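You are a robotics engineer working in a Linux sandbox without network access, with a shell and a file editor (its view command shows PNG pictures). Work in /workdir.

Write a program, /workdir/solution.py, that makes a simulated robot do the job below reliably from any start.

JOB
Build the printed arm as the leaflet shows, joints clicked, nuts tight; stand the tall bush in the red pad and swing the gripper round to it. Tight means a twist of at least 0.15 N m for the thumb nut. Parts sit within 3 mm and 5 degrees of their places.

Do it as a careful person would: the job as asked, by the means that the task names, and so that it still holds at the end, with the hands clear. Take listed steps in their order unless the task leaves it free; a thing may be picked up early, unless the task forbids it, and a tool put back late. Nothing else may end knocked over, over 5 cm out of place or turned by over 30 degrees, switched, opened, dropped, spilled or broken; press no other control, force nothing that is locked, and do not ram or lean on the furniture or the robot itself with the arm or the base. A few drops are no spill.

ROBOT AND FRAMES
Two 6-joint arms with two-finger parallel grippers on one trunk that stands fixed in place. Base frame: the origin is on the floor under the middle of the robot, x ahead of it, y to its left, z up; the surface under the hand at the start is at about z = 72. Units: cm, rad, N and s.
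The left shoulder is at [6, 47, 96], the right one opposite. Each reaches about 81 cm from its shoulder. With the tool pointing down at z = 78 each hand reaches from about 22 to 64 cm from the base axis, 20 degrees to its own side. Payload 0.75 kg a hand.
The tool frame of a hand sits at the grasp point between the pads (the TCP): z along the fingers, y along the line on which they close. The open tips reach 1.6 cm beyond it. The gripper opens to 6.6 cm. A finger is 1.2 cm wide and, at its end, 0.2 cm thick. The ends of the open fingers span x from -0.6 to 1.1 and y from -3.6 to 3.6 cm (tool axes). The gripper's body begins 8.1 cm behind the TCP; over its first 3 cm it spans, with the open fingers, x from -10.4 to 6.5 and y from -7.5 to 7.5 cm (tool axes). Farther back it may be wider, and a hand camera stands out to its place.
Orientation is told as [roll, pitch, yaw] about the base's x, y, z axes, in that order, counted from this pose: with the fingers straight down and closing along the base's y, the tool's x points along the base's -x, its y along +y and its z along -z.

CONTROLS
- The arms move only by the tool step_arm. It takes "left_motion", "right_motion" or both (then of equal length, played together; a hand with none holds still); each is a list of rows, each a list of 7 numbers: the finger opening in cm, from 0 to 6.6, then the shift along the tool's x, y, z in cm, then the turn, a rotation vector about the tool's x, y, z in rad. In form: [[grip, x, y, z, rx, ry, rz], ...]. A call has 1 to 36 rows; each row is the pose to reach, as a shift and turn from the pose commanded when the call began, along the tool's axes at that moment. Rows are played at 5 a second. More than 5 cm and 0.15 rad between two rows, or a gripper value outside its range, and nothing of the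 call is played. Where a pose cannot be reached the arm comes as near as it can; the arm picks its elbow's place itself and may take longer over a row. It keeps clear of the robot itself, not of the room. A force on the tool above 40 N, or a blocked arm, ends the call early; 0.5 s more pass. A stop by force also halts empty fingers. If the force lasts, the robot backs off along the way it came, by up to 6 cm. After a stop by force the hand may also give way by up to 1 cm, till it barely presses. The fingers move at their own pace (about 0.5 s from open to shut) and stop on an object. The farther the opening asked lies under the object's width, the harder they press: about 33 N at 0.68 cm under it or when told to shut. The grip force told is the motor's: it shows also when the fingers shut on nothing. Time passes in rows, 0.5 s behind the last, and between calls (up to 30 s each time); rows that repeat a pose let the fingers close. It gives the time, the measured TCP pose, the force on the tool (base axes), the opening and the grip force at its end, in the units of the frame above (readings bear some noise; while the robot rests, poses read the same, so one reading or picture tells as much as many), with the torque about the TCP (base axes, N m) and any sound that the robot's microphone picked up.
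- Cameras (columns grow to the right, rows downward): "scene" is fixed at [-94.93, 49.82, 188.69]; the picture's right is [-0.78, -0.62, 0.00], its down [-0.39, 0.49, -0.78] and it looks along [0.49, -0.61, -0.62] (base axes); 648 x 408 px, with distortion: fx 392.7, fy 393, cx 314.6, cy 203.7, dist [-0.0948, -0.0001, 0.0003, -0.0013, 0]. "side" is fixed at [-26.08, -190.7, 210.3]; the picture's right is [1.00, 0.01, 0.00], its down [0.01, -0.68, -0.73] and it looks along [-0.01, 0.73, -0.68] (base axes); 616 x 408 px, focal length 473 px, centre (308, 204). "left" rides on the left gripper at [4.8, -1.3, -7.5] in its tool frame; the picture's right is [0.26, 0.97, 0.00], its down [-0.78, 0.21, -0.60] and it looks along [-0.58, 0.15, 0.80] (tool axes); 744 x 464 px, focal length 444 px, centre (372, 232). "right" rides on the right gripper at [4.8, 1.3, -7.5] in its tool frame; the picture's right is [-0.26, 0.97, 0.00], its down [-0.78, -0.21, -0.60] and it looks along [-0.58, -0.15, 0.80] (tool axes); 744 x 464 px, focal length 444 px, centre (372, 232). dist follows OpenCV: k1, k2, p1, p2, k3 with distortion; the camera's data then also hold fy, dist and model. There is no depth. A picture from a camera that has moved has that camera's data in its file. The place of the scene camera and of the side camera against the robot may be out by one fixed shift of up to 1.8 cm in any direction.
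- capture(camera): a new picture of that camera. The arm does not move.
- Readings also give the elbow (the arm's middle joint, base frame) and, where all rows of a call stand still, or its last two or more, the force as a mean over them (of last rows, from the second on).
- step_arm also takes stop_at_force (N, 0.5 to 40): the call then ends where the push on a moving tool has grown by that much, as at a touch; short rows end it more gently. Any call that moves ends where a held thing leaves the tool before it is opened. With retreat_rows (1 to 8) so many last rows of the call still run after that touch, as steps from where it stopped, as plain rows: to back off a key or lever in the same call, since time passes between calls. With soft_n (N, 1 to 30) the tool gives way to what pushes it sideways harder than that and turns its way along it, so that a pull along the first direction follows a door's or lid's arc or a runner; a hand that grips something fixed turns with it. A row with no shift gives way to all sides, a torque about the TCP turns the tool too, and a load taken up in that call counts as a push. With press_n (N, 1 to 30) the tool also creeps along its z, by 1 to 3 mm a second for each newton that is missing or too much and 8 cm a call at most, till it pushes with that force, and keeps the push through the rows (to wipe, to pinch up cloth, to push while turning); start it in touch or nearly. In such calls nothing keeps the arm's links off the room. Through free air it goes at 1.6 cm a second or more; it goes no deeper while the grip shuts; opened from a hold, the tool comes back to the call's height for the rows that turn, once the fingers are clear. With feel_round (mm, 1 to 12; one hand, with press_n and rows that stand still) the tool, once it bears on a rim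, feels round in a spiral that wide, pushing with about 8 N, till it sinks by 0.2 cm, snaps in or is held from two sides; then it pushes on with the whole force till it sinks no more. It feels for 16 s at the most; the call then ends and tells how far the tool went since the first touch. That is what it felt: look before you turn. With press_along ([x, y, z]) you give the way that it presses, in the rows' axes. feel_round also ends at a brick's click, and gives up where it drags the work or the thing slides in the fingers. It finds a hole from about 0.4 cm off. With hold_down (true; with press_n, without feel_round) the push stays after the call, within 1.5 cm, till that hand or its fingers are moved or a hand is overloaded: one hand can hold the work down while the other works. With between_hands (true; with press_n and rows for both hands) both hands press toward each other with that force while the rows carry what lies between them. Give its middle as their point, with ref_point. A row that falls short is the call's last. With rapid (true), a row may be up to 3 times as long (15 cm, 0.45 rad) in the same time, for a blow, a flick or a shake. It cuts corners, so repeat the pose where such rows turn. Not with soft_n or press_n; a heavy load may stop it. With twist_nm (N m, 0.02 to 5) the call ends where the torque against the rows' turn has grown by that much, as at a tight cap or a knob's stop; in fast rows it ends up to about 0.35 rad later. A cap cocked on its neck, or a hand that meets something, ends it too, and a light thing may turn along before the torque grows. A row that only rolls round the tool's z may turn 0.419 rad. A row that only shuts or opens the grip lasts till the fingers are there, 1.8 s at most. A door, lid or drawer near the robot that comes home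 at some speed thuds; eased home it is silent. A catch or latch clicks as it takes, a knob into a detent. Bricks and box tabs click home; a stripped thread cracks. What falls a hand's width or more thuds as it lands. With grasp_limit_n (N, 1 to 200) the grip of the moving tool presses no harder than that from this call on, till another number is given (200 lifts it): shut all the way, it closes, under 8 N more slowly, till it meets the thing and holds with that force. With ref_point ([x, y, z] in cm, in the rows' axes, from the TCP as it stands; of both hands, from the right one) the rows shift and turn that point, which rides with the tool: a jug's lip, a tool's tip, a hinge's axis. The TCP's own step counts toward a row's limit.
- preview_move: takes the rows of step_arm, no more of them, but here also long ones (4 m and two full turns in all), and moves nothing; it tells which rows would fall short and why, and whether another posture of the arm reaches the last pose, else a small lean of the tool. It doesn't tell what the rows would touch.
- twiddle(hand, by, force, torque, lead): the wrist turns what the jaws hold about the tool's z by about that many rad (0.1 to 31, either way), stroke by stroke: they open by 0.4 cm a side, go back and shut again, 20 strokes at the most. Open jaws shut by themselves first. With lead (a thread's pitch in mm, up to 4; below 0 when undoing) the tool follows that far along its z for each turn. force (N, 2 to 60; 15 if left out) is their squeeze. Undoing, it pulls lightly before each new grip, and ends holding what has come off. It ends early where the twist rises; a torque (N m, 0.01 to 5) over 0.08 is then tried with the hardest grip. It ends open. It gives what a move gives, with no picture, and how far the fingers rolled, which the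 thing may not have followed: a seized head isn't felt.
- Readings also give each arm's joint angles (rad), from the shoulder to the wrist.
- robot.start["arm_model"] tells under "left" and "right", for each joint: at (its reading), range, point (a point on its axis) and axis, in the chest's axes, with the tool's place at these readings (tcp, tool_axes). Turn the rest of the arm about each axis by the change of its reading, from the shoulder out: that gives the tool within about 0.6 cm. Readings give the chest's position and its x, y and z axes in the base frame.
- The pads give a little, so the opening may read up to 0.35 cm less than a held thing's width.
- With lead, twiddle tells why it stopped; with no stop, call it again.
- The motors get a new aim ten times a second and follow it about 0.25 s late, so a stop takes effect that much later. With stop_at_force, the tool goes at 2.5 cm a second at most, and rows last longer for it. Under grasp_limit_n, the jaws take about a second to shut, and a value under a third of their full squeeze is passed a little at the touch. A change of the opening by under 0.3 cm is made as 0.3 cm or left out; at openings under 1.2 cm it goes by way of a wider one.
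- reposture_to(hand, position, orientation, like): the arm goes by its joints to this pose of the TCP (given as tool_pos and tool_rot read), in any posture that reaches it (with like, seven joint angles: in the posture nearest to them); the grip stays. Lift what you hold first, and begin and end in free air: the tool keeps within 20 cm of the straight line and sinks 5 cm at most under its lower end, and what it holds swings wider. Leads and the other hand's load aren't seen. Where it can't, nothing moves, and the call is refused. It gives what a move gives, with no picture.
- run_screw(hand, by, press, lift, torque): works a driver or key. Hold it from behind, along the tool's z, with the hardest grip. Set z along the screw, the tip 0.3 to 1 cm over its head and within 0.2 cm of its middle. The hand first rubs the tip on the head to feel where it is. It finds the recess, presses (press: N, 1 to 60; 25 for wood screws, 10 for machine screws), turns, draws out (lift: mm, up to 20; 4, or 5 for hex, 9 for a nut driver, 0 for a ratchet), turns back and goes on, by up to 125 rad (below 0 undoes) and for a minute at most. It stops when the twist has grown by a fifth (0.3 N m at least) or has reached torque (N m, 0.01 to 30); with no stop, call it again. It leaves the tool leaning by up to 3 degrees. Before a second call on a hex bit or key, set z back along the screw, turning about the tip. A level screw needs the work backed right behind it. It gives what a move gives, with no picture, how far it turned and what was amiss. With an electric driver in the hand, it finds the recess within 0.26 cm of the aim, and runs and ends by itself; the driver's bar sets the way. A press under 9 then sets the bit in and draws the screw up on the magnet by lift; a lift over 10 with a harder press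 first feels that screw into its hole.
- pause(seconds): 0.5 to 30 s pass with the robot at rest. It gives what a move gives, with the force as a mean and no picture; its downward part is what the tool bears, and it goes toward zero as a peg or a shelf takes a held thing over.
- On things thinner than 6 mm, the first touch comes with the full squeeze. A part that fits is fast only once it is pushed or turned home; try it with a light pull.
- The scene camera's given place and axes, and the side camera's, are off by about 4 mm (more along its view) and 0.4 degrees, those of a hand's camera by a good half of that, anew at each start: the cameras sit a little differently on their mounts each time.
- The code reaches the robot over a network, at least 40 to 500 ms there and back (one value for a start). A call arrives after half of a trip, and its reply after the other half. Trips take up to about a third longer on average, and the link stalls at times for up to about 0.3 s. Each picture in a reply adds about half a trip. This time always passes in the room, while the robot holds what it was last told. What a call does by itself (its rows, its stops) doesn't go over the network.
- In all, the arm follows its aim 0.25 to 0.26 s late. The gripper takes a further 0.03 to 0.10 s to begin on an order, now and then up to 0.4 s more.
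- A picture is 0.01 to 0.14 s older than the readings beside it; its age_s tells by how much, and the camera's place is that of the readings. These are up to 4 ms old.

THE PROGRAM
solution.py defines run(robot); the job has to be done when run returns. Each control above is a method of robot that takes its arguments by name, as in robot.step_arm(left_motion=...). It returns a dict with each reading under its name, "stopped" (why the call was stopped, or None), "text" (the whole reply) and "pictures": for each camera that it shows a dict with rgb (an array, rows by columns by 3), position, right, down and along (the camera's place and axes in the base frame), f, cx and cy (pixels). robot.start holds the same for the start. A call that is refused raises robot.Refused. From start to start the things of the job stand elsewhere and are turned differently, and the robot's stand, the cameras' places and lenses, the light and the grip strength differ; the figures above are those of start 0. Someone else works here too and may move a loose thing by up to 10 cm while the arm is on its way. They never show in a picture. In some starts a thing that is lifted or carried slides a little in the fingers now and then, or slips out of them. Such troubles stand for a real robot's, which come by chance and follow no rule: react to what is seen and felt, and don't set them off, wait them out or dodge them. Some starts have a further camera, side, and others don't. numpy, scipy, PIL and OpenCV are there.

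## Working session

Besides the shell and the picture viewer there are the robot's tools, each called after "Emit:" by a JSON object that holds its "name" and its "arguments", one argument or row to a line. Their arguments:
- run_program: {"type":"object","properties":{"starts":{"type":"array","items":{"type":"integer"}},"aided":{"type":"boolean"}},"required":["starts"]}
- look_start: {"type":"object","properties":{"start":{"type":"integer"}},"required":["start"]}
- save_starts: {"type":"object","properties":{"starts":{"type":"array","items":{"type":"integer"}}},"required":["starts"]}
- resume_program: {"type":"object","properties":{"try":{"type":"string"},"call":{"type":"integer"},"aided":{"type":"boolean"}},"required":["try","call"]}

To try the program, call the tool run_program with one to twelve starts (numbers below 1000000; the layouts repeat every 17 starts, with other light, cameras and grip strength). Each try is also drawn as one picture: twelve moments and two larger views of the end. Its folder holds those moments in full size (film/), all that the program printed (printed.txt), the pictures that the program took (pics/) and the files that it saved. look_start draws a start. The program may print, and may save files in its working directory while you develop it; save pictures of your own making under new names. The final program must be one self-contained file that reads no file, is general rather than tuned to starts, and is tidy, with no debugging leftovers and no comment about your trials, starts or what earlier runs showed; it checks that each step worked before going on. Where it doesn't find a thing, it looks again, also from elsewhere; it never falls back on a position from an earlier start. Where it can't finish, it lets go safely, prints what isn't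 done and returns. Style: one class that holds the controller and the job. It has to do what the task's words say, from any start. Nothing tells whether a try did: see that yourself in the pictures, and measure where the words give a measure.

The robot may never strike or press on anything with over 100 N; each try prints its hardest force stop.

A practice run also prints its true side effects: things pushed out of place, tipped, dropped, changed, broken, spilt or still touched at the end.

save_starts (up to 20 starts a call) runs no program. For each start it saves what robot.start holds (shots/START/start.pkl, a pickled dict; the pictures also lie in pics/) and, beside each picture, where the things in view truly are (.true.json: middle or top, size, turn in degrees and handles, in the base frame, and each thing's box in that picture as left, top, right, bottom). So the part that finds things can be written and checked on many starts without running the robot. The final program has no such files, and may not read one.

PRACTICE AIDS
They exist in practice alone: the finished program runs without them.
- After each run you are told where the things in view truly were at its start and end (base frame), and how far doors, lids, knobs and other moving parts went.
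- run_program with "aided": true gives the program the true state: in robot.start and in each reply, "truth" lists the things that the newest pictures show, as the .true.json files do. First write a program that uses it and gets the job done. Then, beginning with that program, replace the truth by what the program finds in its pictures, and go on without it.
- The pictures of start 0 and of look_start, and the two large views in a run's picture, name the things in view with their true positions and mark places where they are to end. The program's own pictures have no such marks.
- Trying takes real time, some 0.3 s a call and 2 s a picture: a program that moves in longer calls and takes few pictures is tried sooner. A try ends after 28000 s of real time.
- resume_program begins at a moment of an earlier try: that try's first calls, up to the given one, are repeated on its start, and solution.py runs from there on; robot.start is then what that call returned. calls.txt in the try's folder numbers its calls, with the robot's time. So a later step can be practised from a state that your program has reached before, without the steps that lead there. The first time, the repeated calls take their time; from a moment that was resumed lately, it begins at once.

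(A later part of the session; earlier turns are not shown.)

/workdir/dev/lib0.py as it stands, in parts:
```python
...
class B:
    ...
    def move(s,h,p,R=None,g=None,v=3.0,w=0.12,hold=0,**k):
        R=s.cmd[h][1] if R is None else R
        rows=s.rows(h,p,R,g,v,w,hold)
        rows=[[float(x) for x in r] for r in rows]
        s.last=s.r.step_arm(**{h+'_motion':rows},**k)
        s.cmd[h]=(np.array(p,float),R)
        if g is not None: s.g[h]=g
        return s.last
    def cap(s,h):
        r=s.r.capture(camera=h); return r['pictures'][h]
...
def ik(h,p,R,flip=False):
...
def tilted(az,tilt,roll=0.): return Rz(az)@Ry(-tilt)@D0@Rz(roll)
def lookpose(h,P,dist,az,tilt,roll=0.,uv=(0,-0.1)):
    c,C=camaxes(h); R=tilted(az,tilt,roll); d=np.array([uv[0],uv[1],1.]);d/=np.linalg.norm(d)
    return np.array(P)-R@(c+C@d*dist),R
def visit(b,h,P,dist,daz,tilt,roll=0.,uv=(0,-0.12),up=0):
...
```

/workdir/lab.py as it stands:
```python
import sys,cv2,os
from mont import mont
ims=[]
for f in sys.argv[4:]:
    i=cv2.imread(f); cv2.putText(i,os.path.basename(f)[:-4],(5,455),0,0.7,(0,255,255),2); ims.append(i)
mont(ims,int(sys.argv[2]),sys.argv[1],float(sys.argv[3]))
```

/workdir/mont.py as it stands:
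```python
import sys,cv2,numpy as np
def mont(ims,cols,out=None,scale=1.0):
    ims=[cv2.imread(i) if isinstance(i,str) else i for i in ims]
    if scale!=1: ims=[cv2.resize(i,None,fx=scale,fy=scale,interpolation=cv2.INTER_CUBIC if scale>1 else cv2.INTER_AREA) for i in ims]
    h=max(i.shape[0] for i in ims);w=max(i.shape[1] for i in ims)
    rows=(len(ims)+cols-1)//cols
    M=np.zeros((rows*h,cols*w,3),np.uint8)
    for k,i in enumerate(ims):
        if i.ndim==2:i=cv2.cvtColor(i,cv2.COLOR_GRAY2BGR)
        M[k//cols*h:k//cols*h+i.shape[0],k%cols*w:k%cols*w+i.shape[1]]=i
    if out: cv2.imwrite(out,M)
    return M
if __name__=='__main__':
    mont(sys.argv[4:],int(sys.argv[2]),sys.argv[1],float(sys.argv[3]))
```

View /workdir/v/a.png

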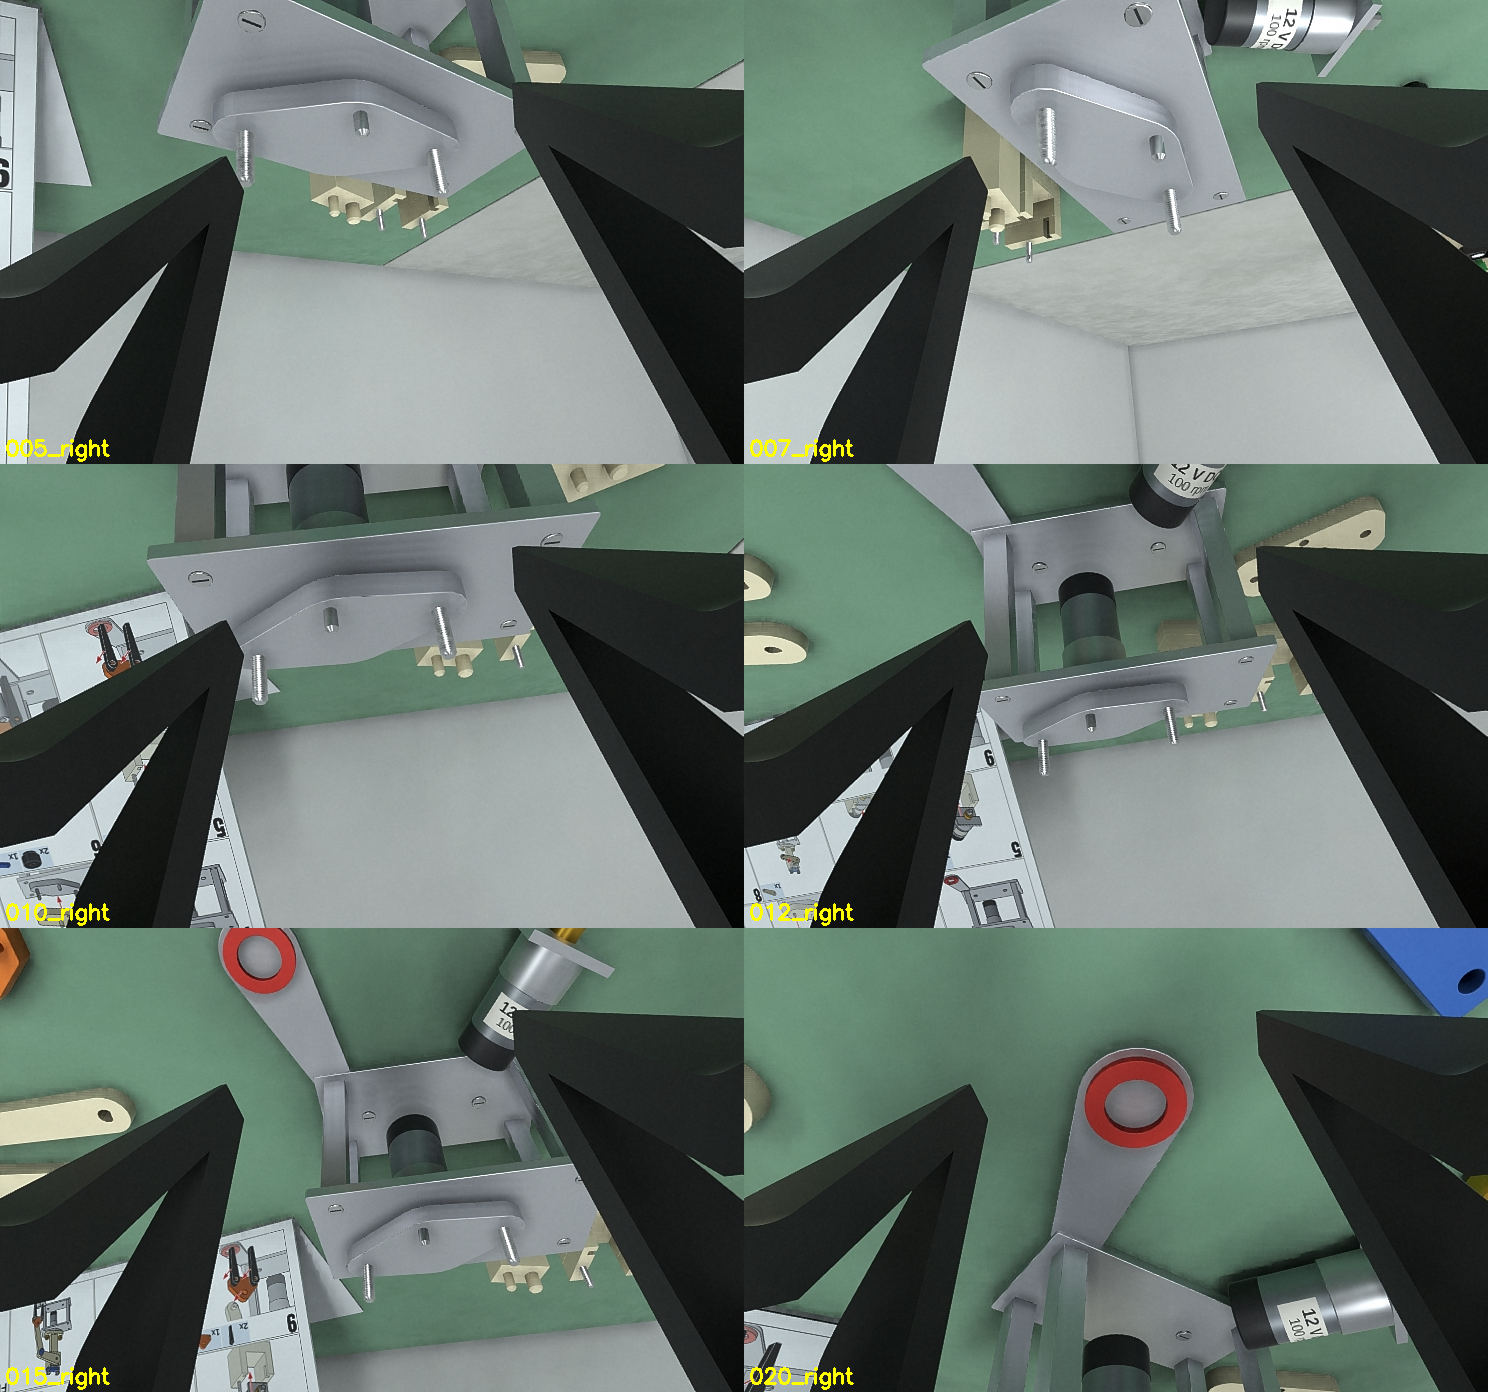

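View /workdir/v/b.png

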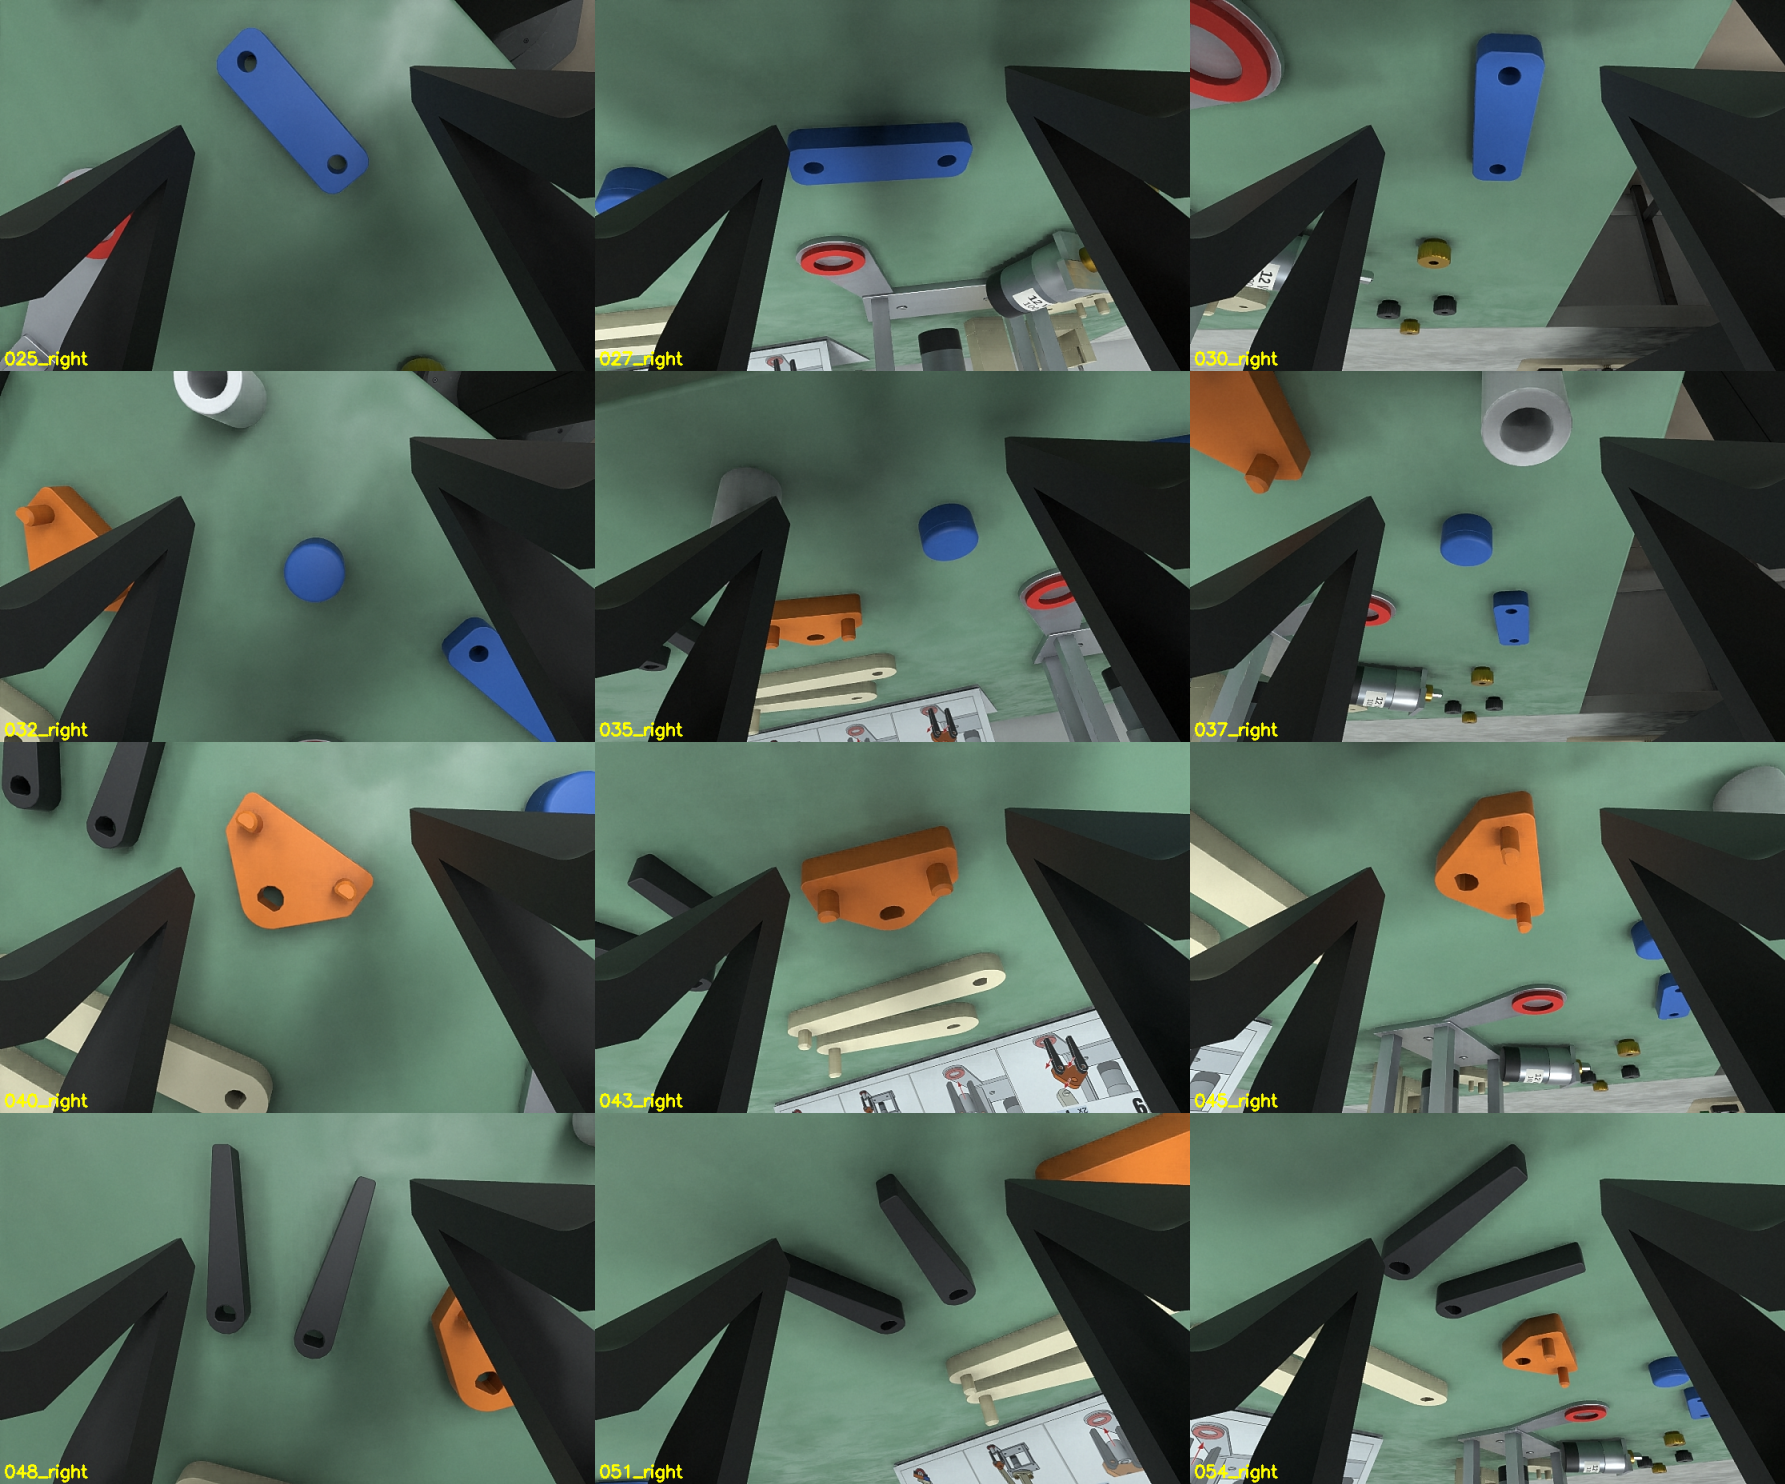

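```bash
cd /workdir/runs/005_start0/pics; python3 /workdir/lab.py /workdir/v/a.png 2 1 056_right.png 061_right.png 064_right.png 066_right.png 083_left.png 085_left.png; python3 /workdir/lab.py /workdir/v/b.png 3 0.8 0{73,78,88,93,95,97}_left.png 1{02,07,10,14,17,19}_left.png
```

```text
(no output)
```

View /workdir/v/a.png

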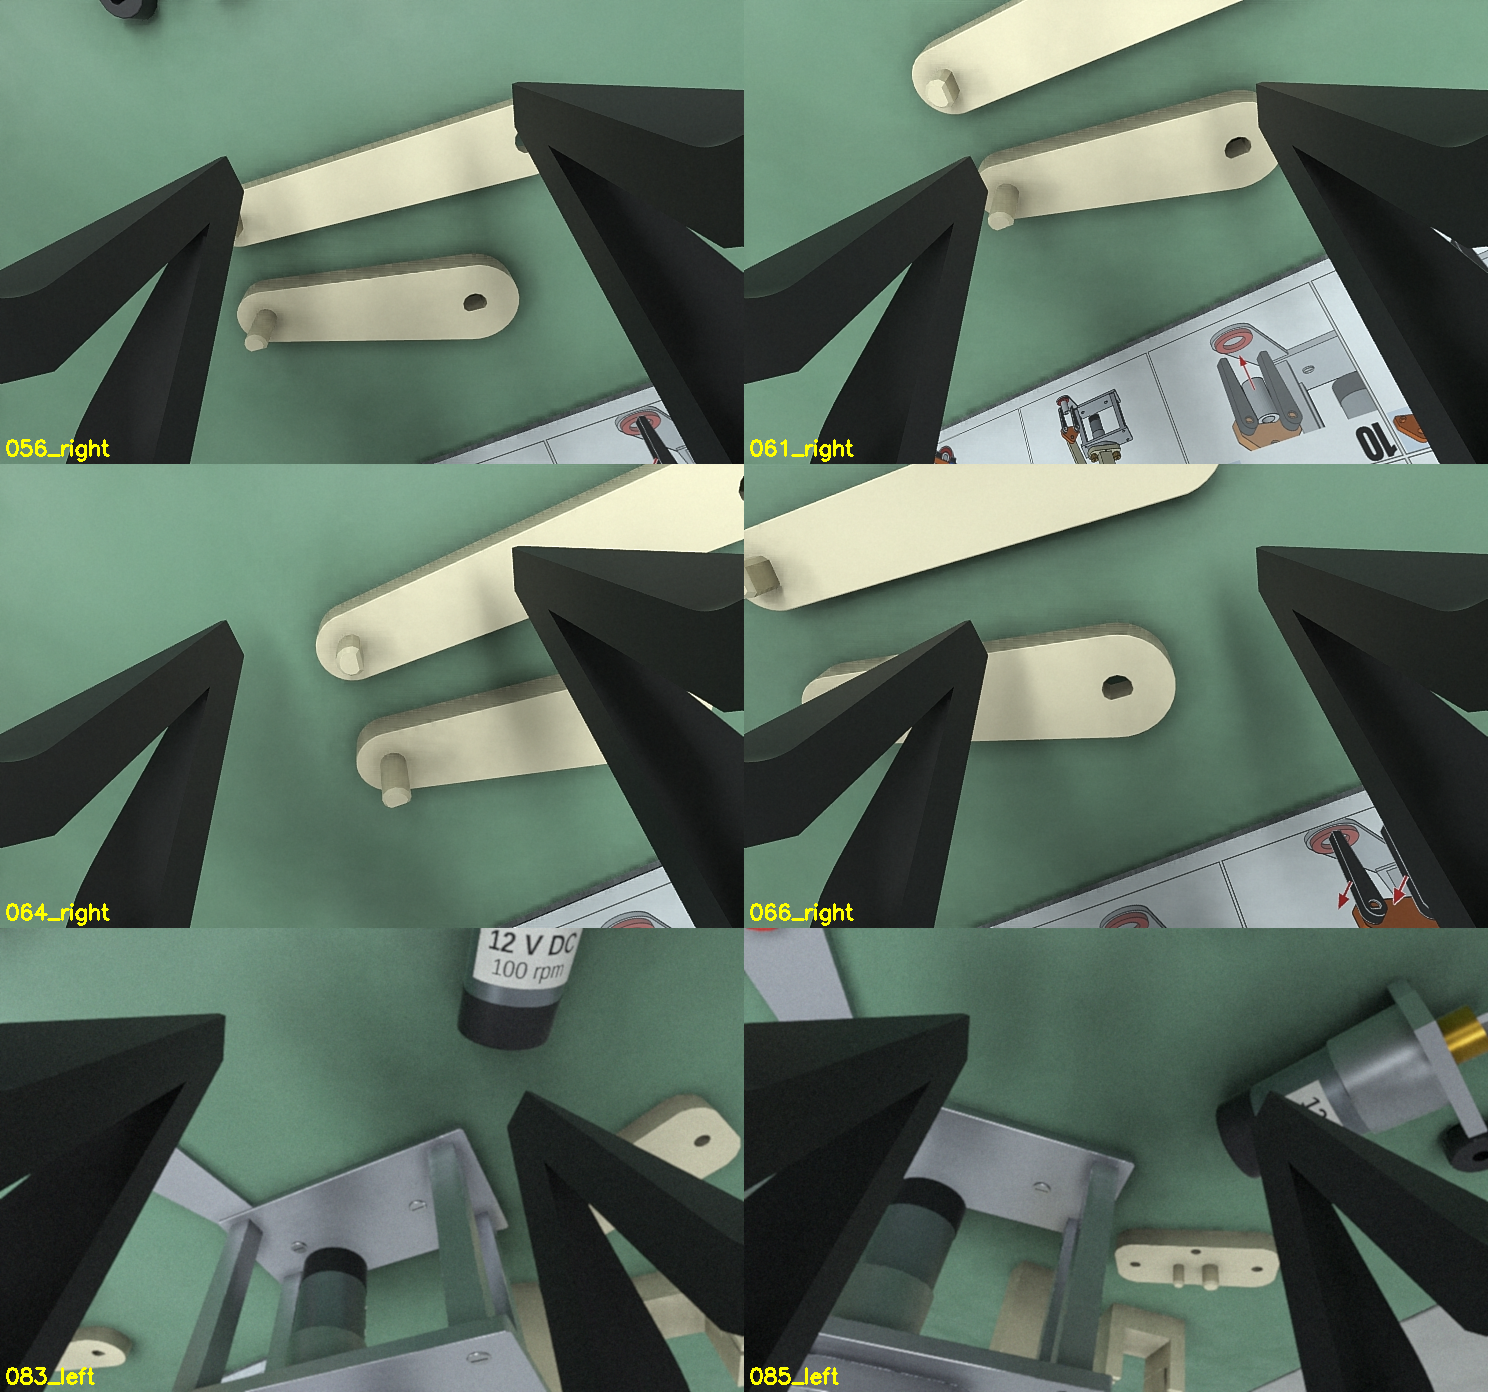

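View /workdir/v/b.png

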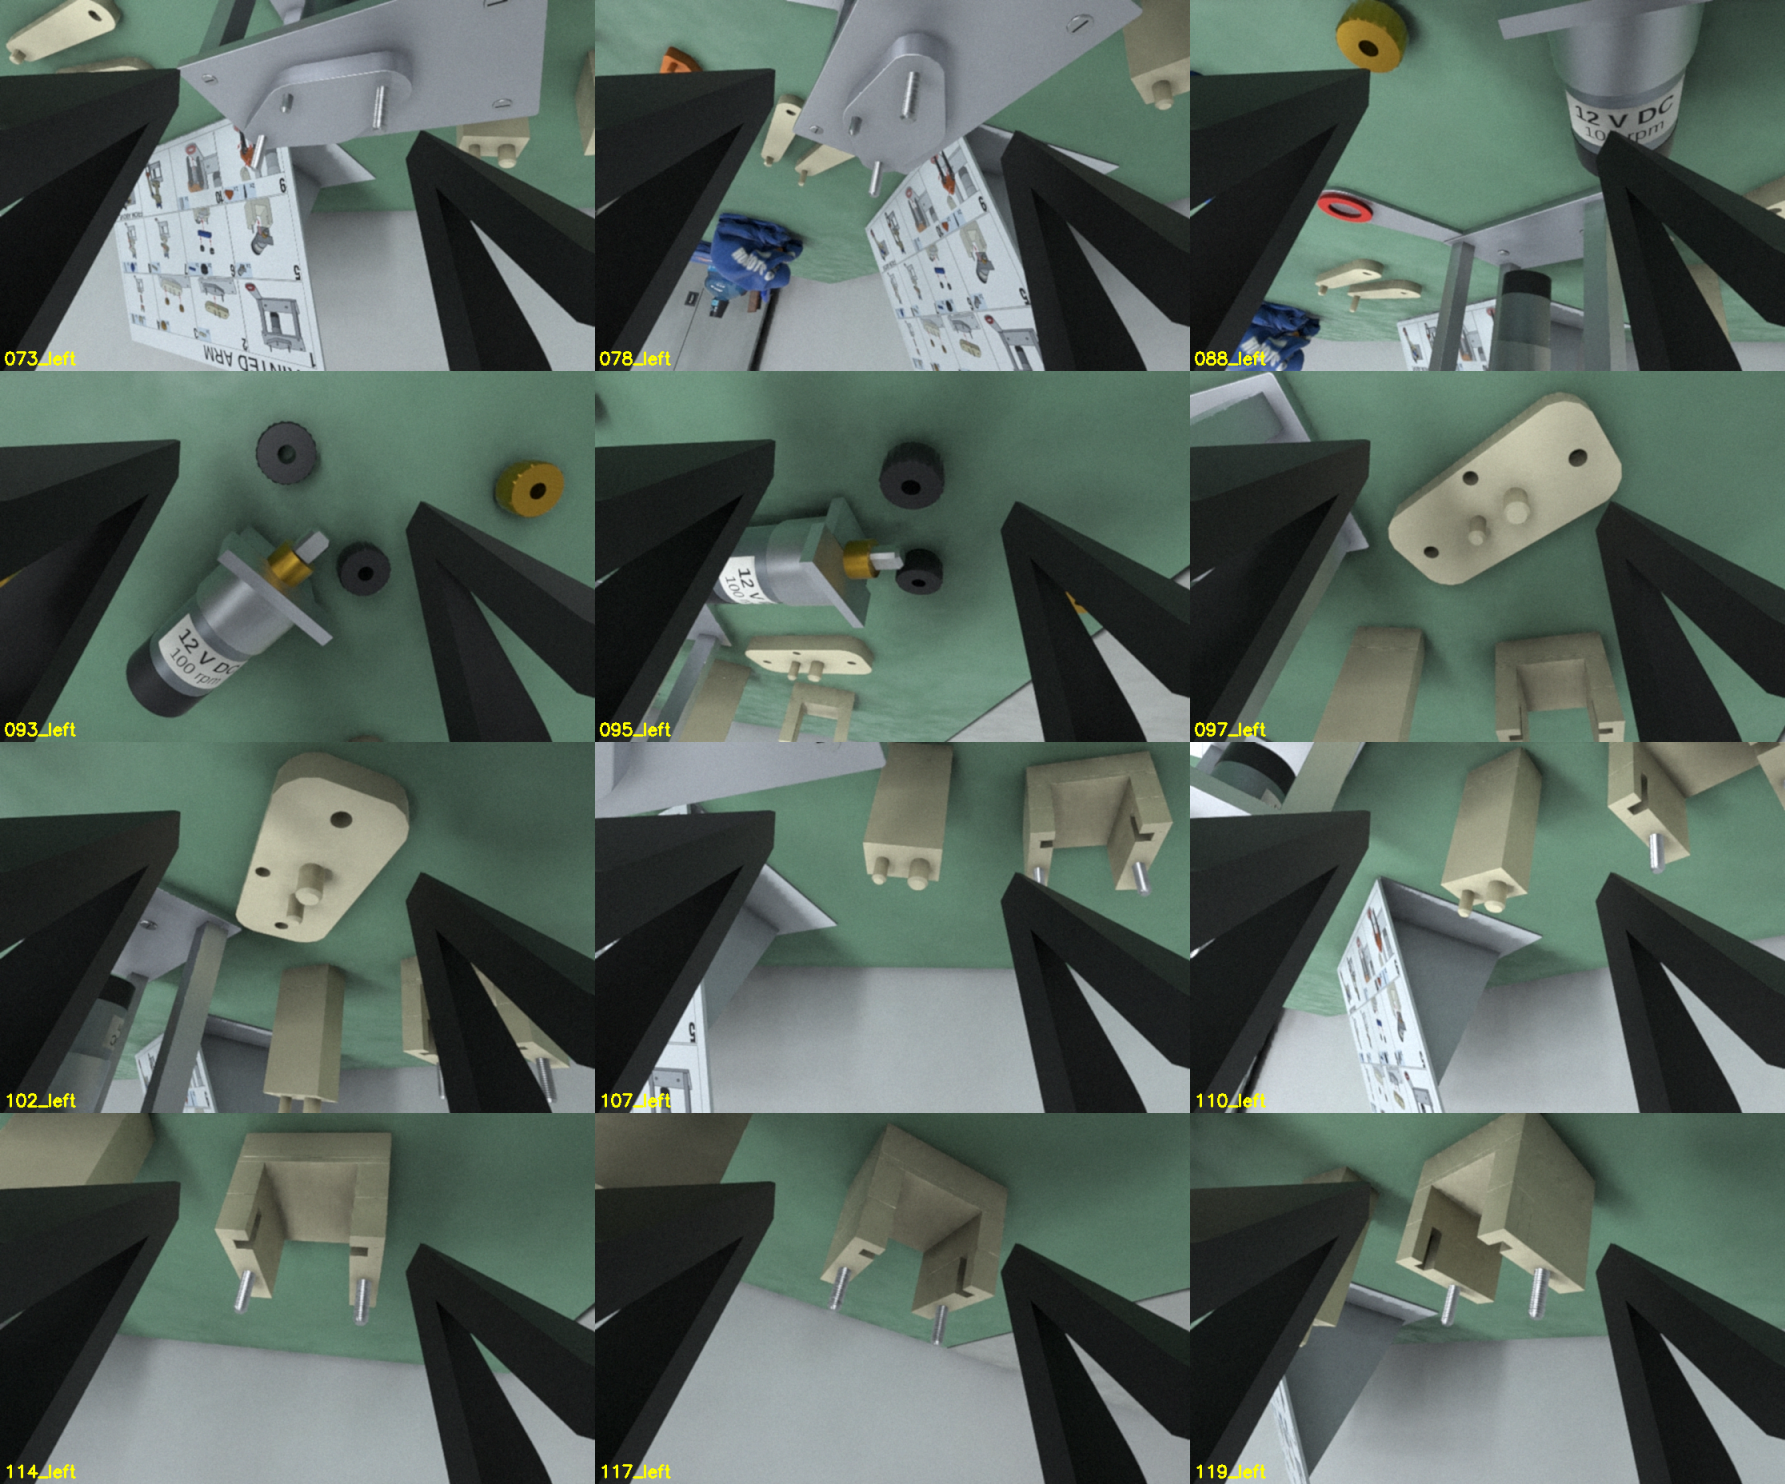

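```bash
cd /workdir; cat > dev/e4.py <<'E'
def run(robot):
    b=B(robot) if robot else None
    V=lambda *a,**k:visit(b,*a,**k)
    P=np.array([38,6,93.])
    if b: b.move('right',(30,-22,100))
    p,R=lookpose('right',P+[0,0,7],32,1.1,0.95,0,(0,-0.08))
    print(p,ik('right',p,R))
    if not b: return
    b.move('right',p,R,hold=2)
    for yaw,g in [(1.1,6.6),(1.1,0),(1.1-np.pi/2,6.6),(1.1-np.pi,6.6),(1.1-np.pi,2),(1.1-1.5*np.pi,6.6)]:
        r=b.move('left',P,tilted(yaw,0),g=g,hold=3); print(r['left_tool_pos'],r['left_tool_rot'],r['left_grip_width'],r['stopped'])
        b.cap('right');b.cap('left')
    p,R=lookpose('right',P+[0,0,2],19,1.1,0.95,0,(0,-0.08))
    b.move('left',P,tilted(1.1-np.pi,0),g=6.6,hold=3)
    b.move('right',p,R,hold=2)
    for yaw,g in [(1.1-np.pi,6.6),(1.1-np.pi,0),(1.1-np.pi/2,4),(1.1-np.pi*3/4,6.6)]:
        r=b.move('left',P,tilted(yaw,0),g=g,hold=3); print(r['left_tool_pos'],r['left_tool_rot'],r['left_grip_width'],r['stopped'])
        b.cap('right');b.cap('left')
E
cat dev/lib0.py dev/e4.py > solution.py; python3 -c "
import solution; solution.run(None)"
```

```text
[ 25.04860181 -12.92404904 101.83099022] [ 1.03335072 -0.33827687  0.          2.35148877  0.29511096  0.18735572
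 -0.32904083]
```

Emit:
{"name": "run_program", "arguments": {
  "starts": [1]
}}

```text
start 1: the program ran to its end; ended at 45 s after 34 calls; force stops 0; side effects: none; picture: runs/006_start1/film.png
truly, at the start (base frame, cm): arm foot middle [50.5, 16.0, 73.2], turned -96.0 degrees; gear motor middle [43.7, 5.4, 73.9], turned -103.0 degrees; motor clamp middle [32.8, -5.6, 72.5], turned -63.0 degrees; tall bush middle [28.0, -22.1, 73.8], turned -71.0 degrees; arm column middle [66.6, 9.5, 76.6], turned -87.0 degrees; shoulder bracket middle [65.9, 18.1, 75.6], turned -114.0 degrees; upper arm middle [55.7, -18.0, 73.6], turned -86.0 degrees; forearm middle [49.5, -19.9, 73.2], turned 0.0 degrees; elbow cap middle [39.5, -23.3, 72.7], turned -119.0 degrees; gripper body middle [41.7, -15.7, 73.2], turned -105.0 degrees; gripper finger middle [49.4, -33.1, 72.6], turned -71.0 degrees; gripper finger middle [35.6, -30.0, 72.6], turned -129.0 degrees; thumb nut middle [28.4, 16.1, 72.7], turned -152.0 degrees; thumb nut middle [39.6, 14.9, 72.7], turned 166.0 degrees; thumb nut middle [34.4, 13.7, 72.7], turned 173.0 degrees; thumb nut middle [40.4, 23.7, 72.7], turned 173.0 degrees
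truly, at the end (base frame, cm): arm foot middle [50.5, 16.0, 73.2], turned -96.0 degrees; gear motor middle [43.7, 5.4, 73.9], turned -103.0 degrees; motor clamp middle [32.8, -5.6, 72.5], turned -63.0 degrees; tall bush middle [28.0, -22.1, 73.8], turned -71.0 degrees; arm column middle [66.6, 9.5, 76.6], turned -87.0 degrees; shoulder bracket middle [65.9, 18.1, 75.6], turned -114.0 degrees; upper arm middle [55.7, -18.0, 73.6], turned -86.0 degrees; forearm middle [49.5, -19.9, 73.2], turned 0.0 degrees; elbow cap middle [39.5, -23.3, 72.7], turned -119.0 degrees; gripper body middle [41.7, -15.7, 73.2], turned -105.0 degrees; gripper finger middle [49.4, -33.1, 72.6], turned -71.0 degrees; gripper finger middle [35.6, -30.0, 72.6], turned -129.0 degrees; thumb nut middle [28.4, 16.1, 72.7], turned -152.0 degrees; thumb nut middle [39.6, 14.9, 72.7], turned 166.0 degrees; thumb nut middle [34.4, 13.7, 72.7], turned 173.0 degrees; thumb nut middle [40.4, 23.7, 72.7], turned 173.0 degrees
[ 25.04860181 -12.92404904 101.83099022] [ 1.03335072 -0.33827687  0.          2.35148877  0.29511096  0.18735572
 -0.32904083]
[37.95, 6.11, 93.24] [-0.001, 0.0, 1.099] 6.6 None
[37.95, 6.09, 93.24] [-0.001, 0.0, 1.099] 0.0 None
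[37.99, 6.01, 93.24] [-0.002, -0.002, -0.468] 6.58 None
[38.04, 5.97, 93.25] [0.003, -0.002, -2.042] 6.58 None
[38.03, 5.98, 93.23] [0.003, -0.002, -2.042] 2.02 None
[38.01, 6.02, 93.23] [0.0, 0.0, 2.674] 6.56 None
[38.04, 6.03, 93.12] [0.0, 0.0, -2.047] 6.56 None
[38.04, 6.03, 93.1] [0.0, 0.0, -2.042] 0.0 None
[38.03, 6.01, 93.08] [0.0, 0.0, -0.478] 4.0 None
[38.05, 6.02, 93.08] [0.002, 0.002, -1.255] 6.6 None
```

```bash
cd /workdir/runs/006_start1/pics; R=($(ls *right.png)); L=($(ls *left.png)); echo ${R[@]}; echo ${L[@]};  python3 /workdir/lab.py /workdir/v/a.png 2 1 ${R[1]} ${R[3]} ${R[4]} ${R[6]} ${R[7]} ${R[8]} ${R[9]} ${R[10]};  python3 /workdir/lab.py /workdir/v/b.png 2 0.8 ${L[1]} ${L[2]} ${L[5]} ${L[9]}
```

```text
000_right.png 005_right.png 009_right.png 012_right.png 016_right.png 019_right.png 023_right.png 029_right.png 032_right.png 036_right.png 039_right.png
000_left.png 006_left.png 010_left.png 013_left.png 017_left.png 020_left.png 024_left.png 030_left.png 033_left.png 037_left.png 040_left.png
```

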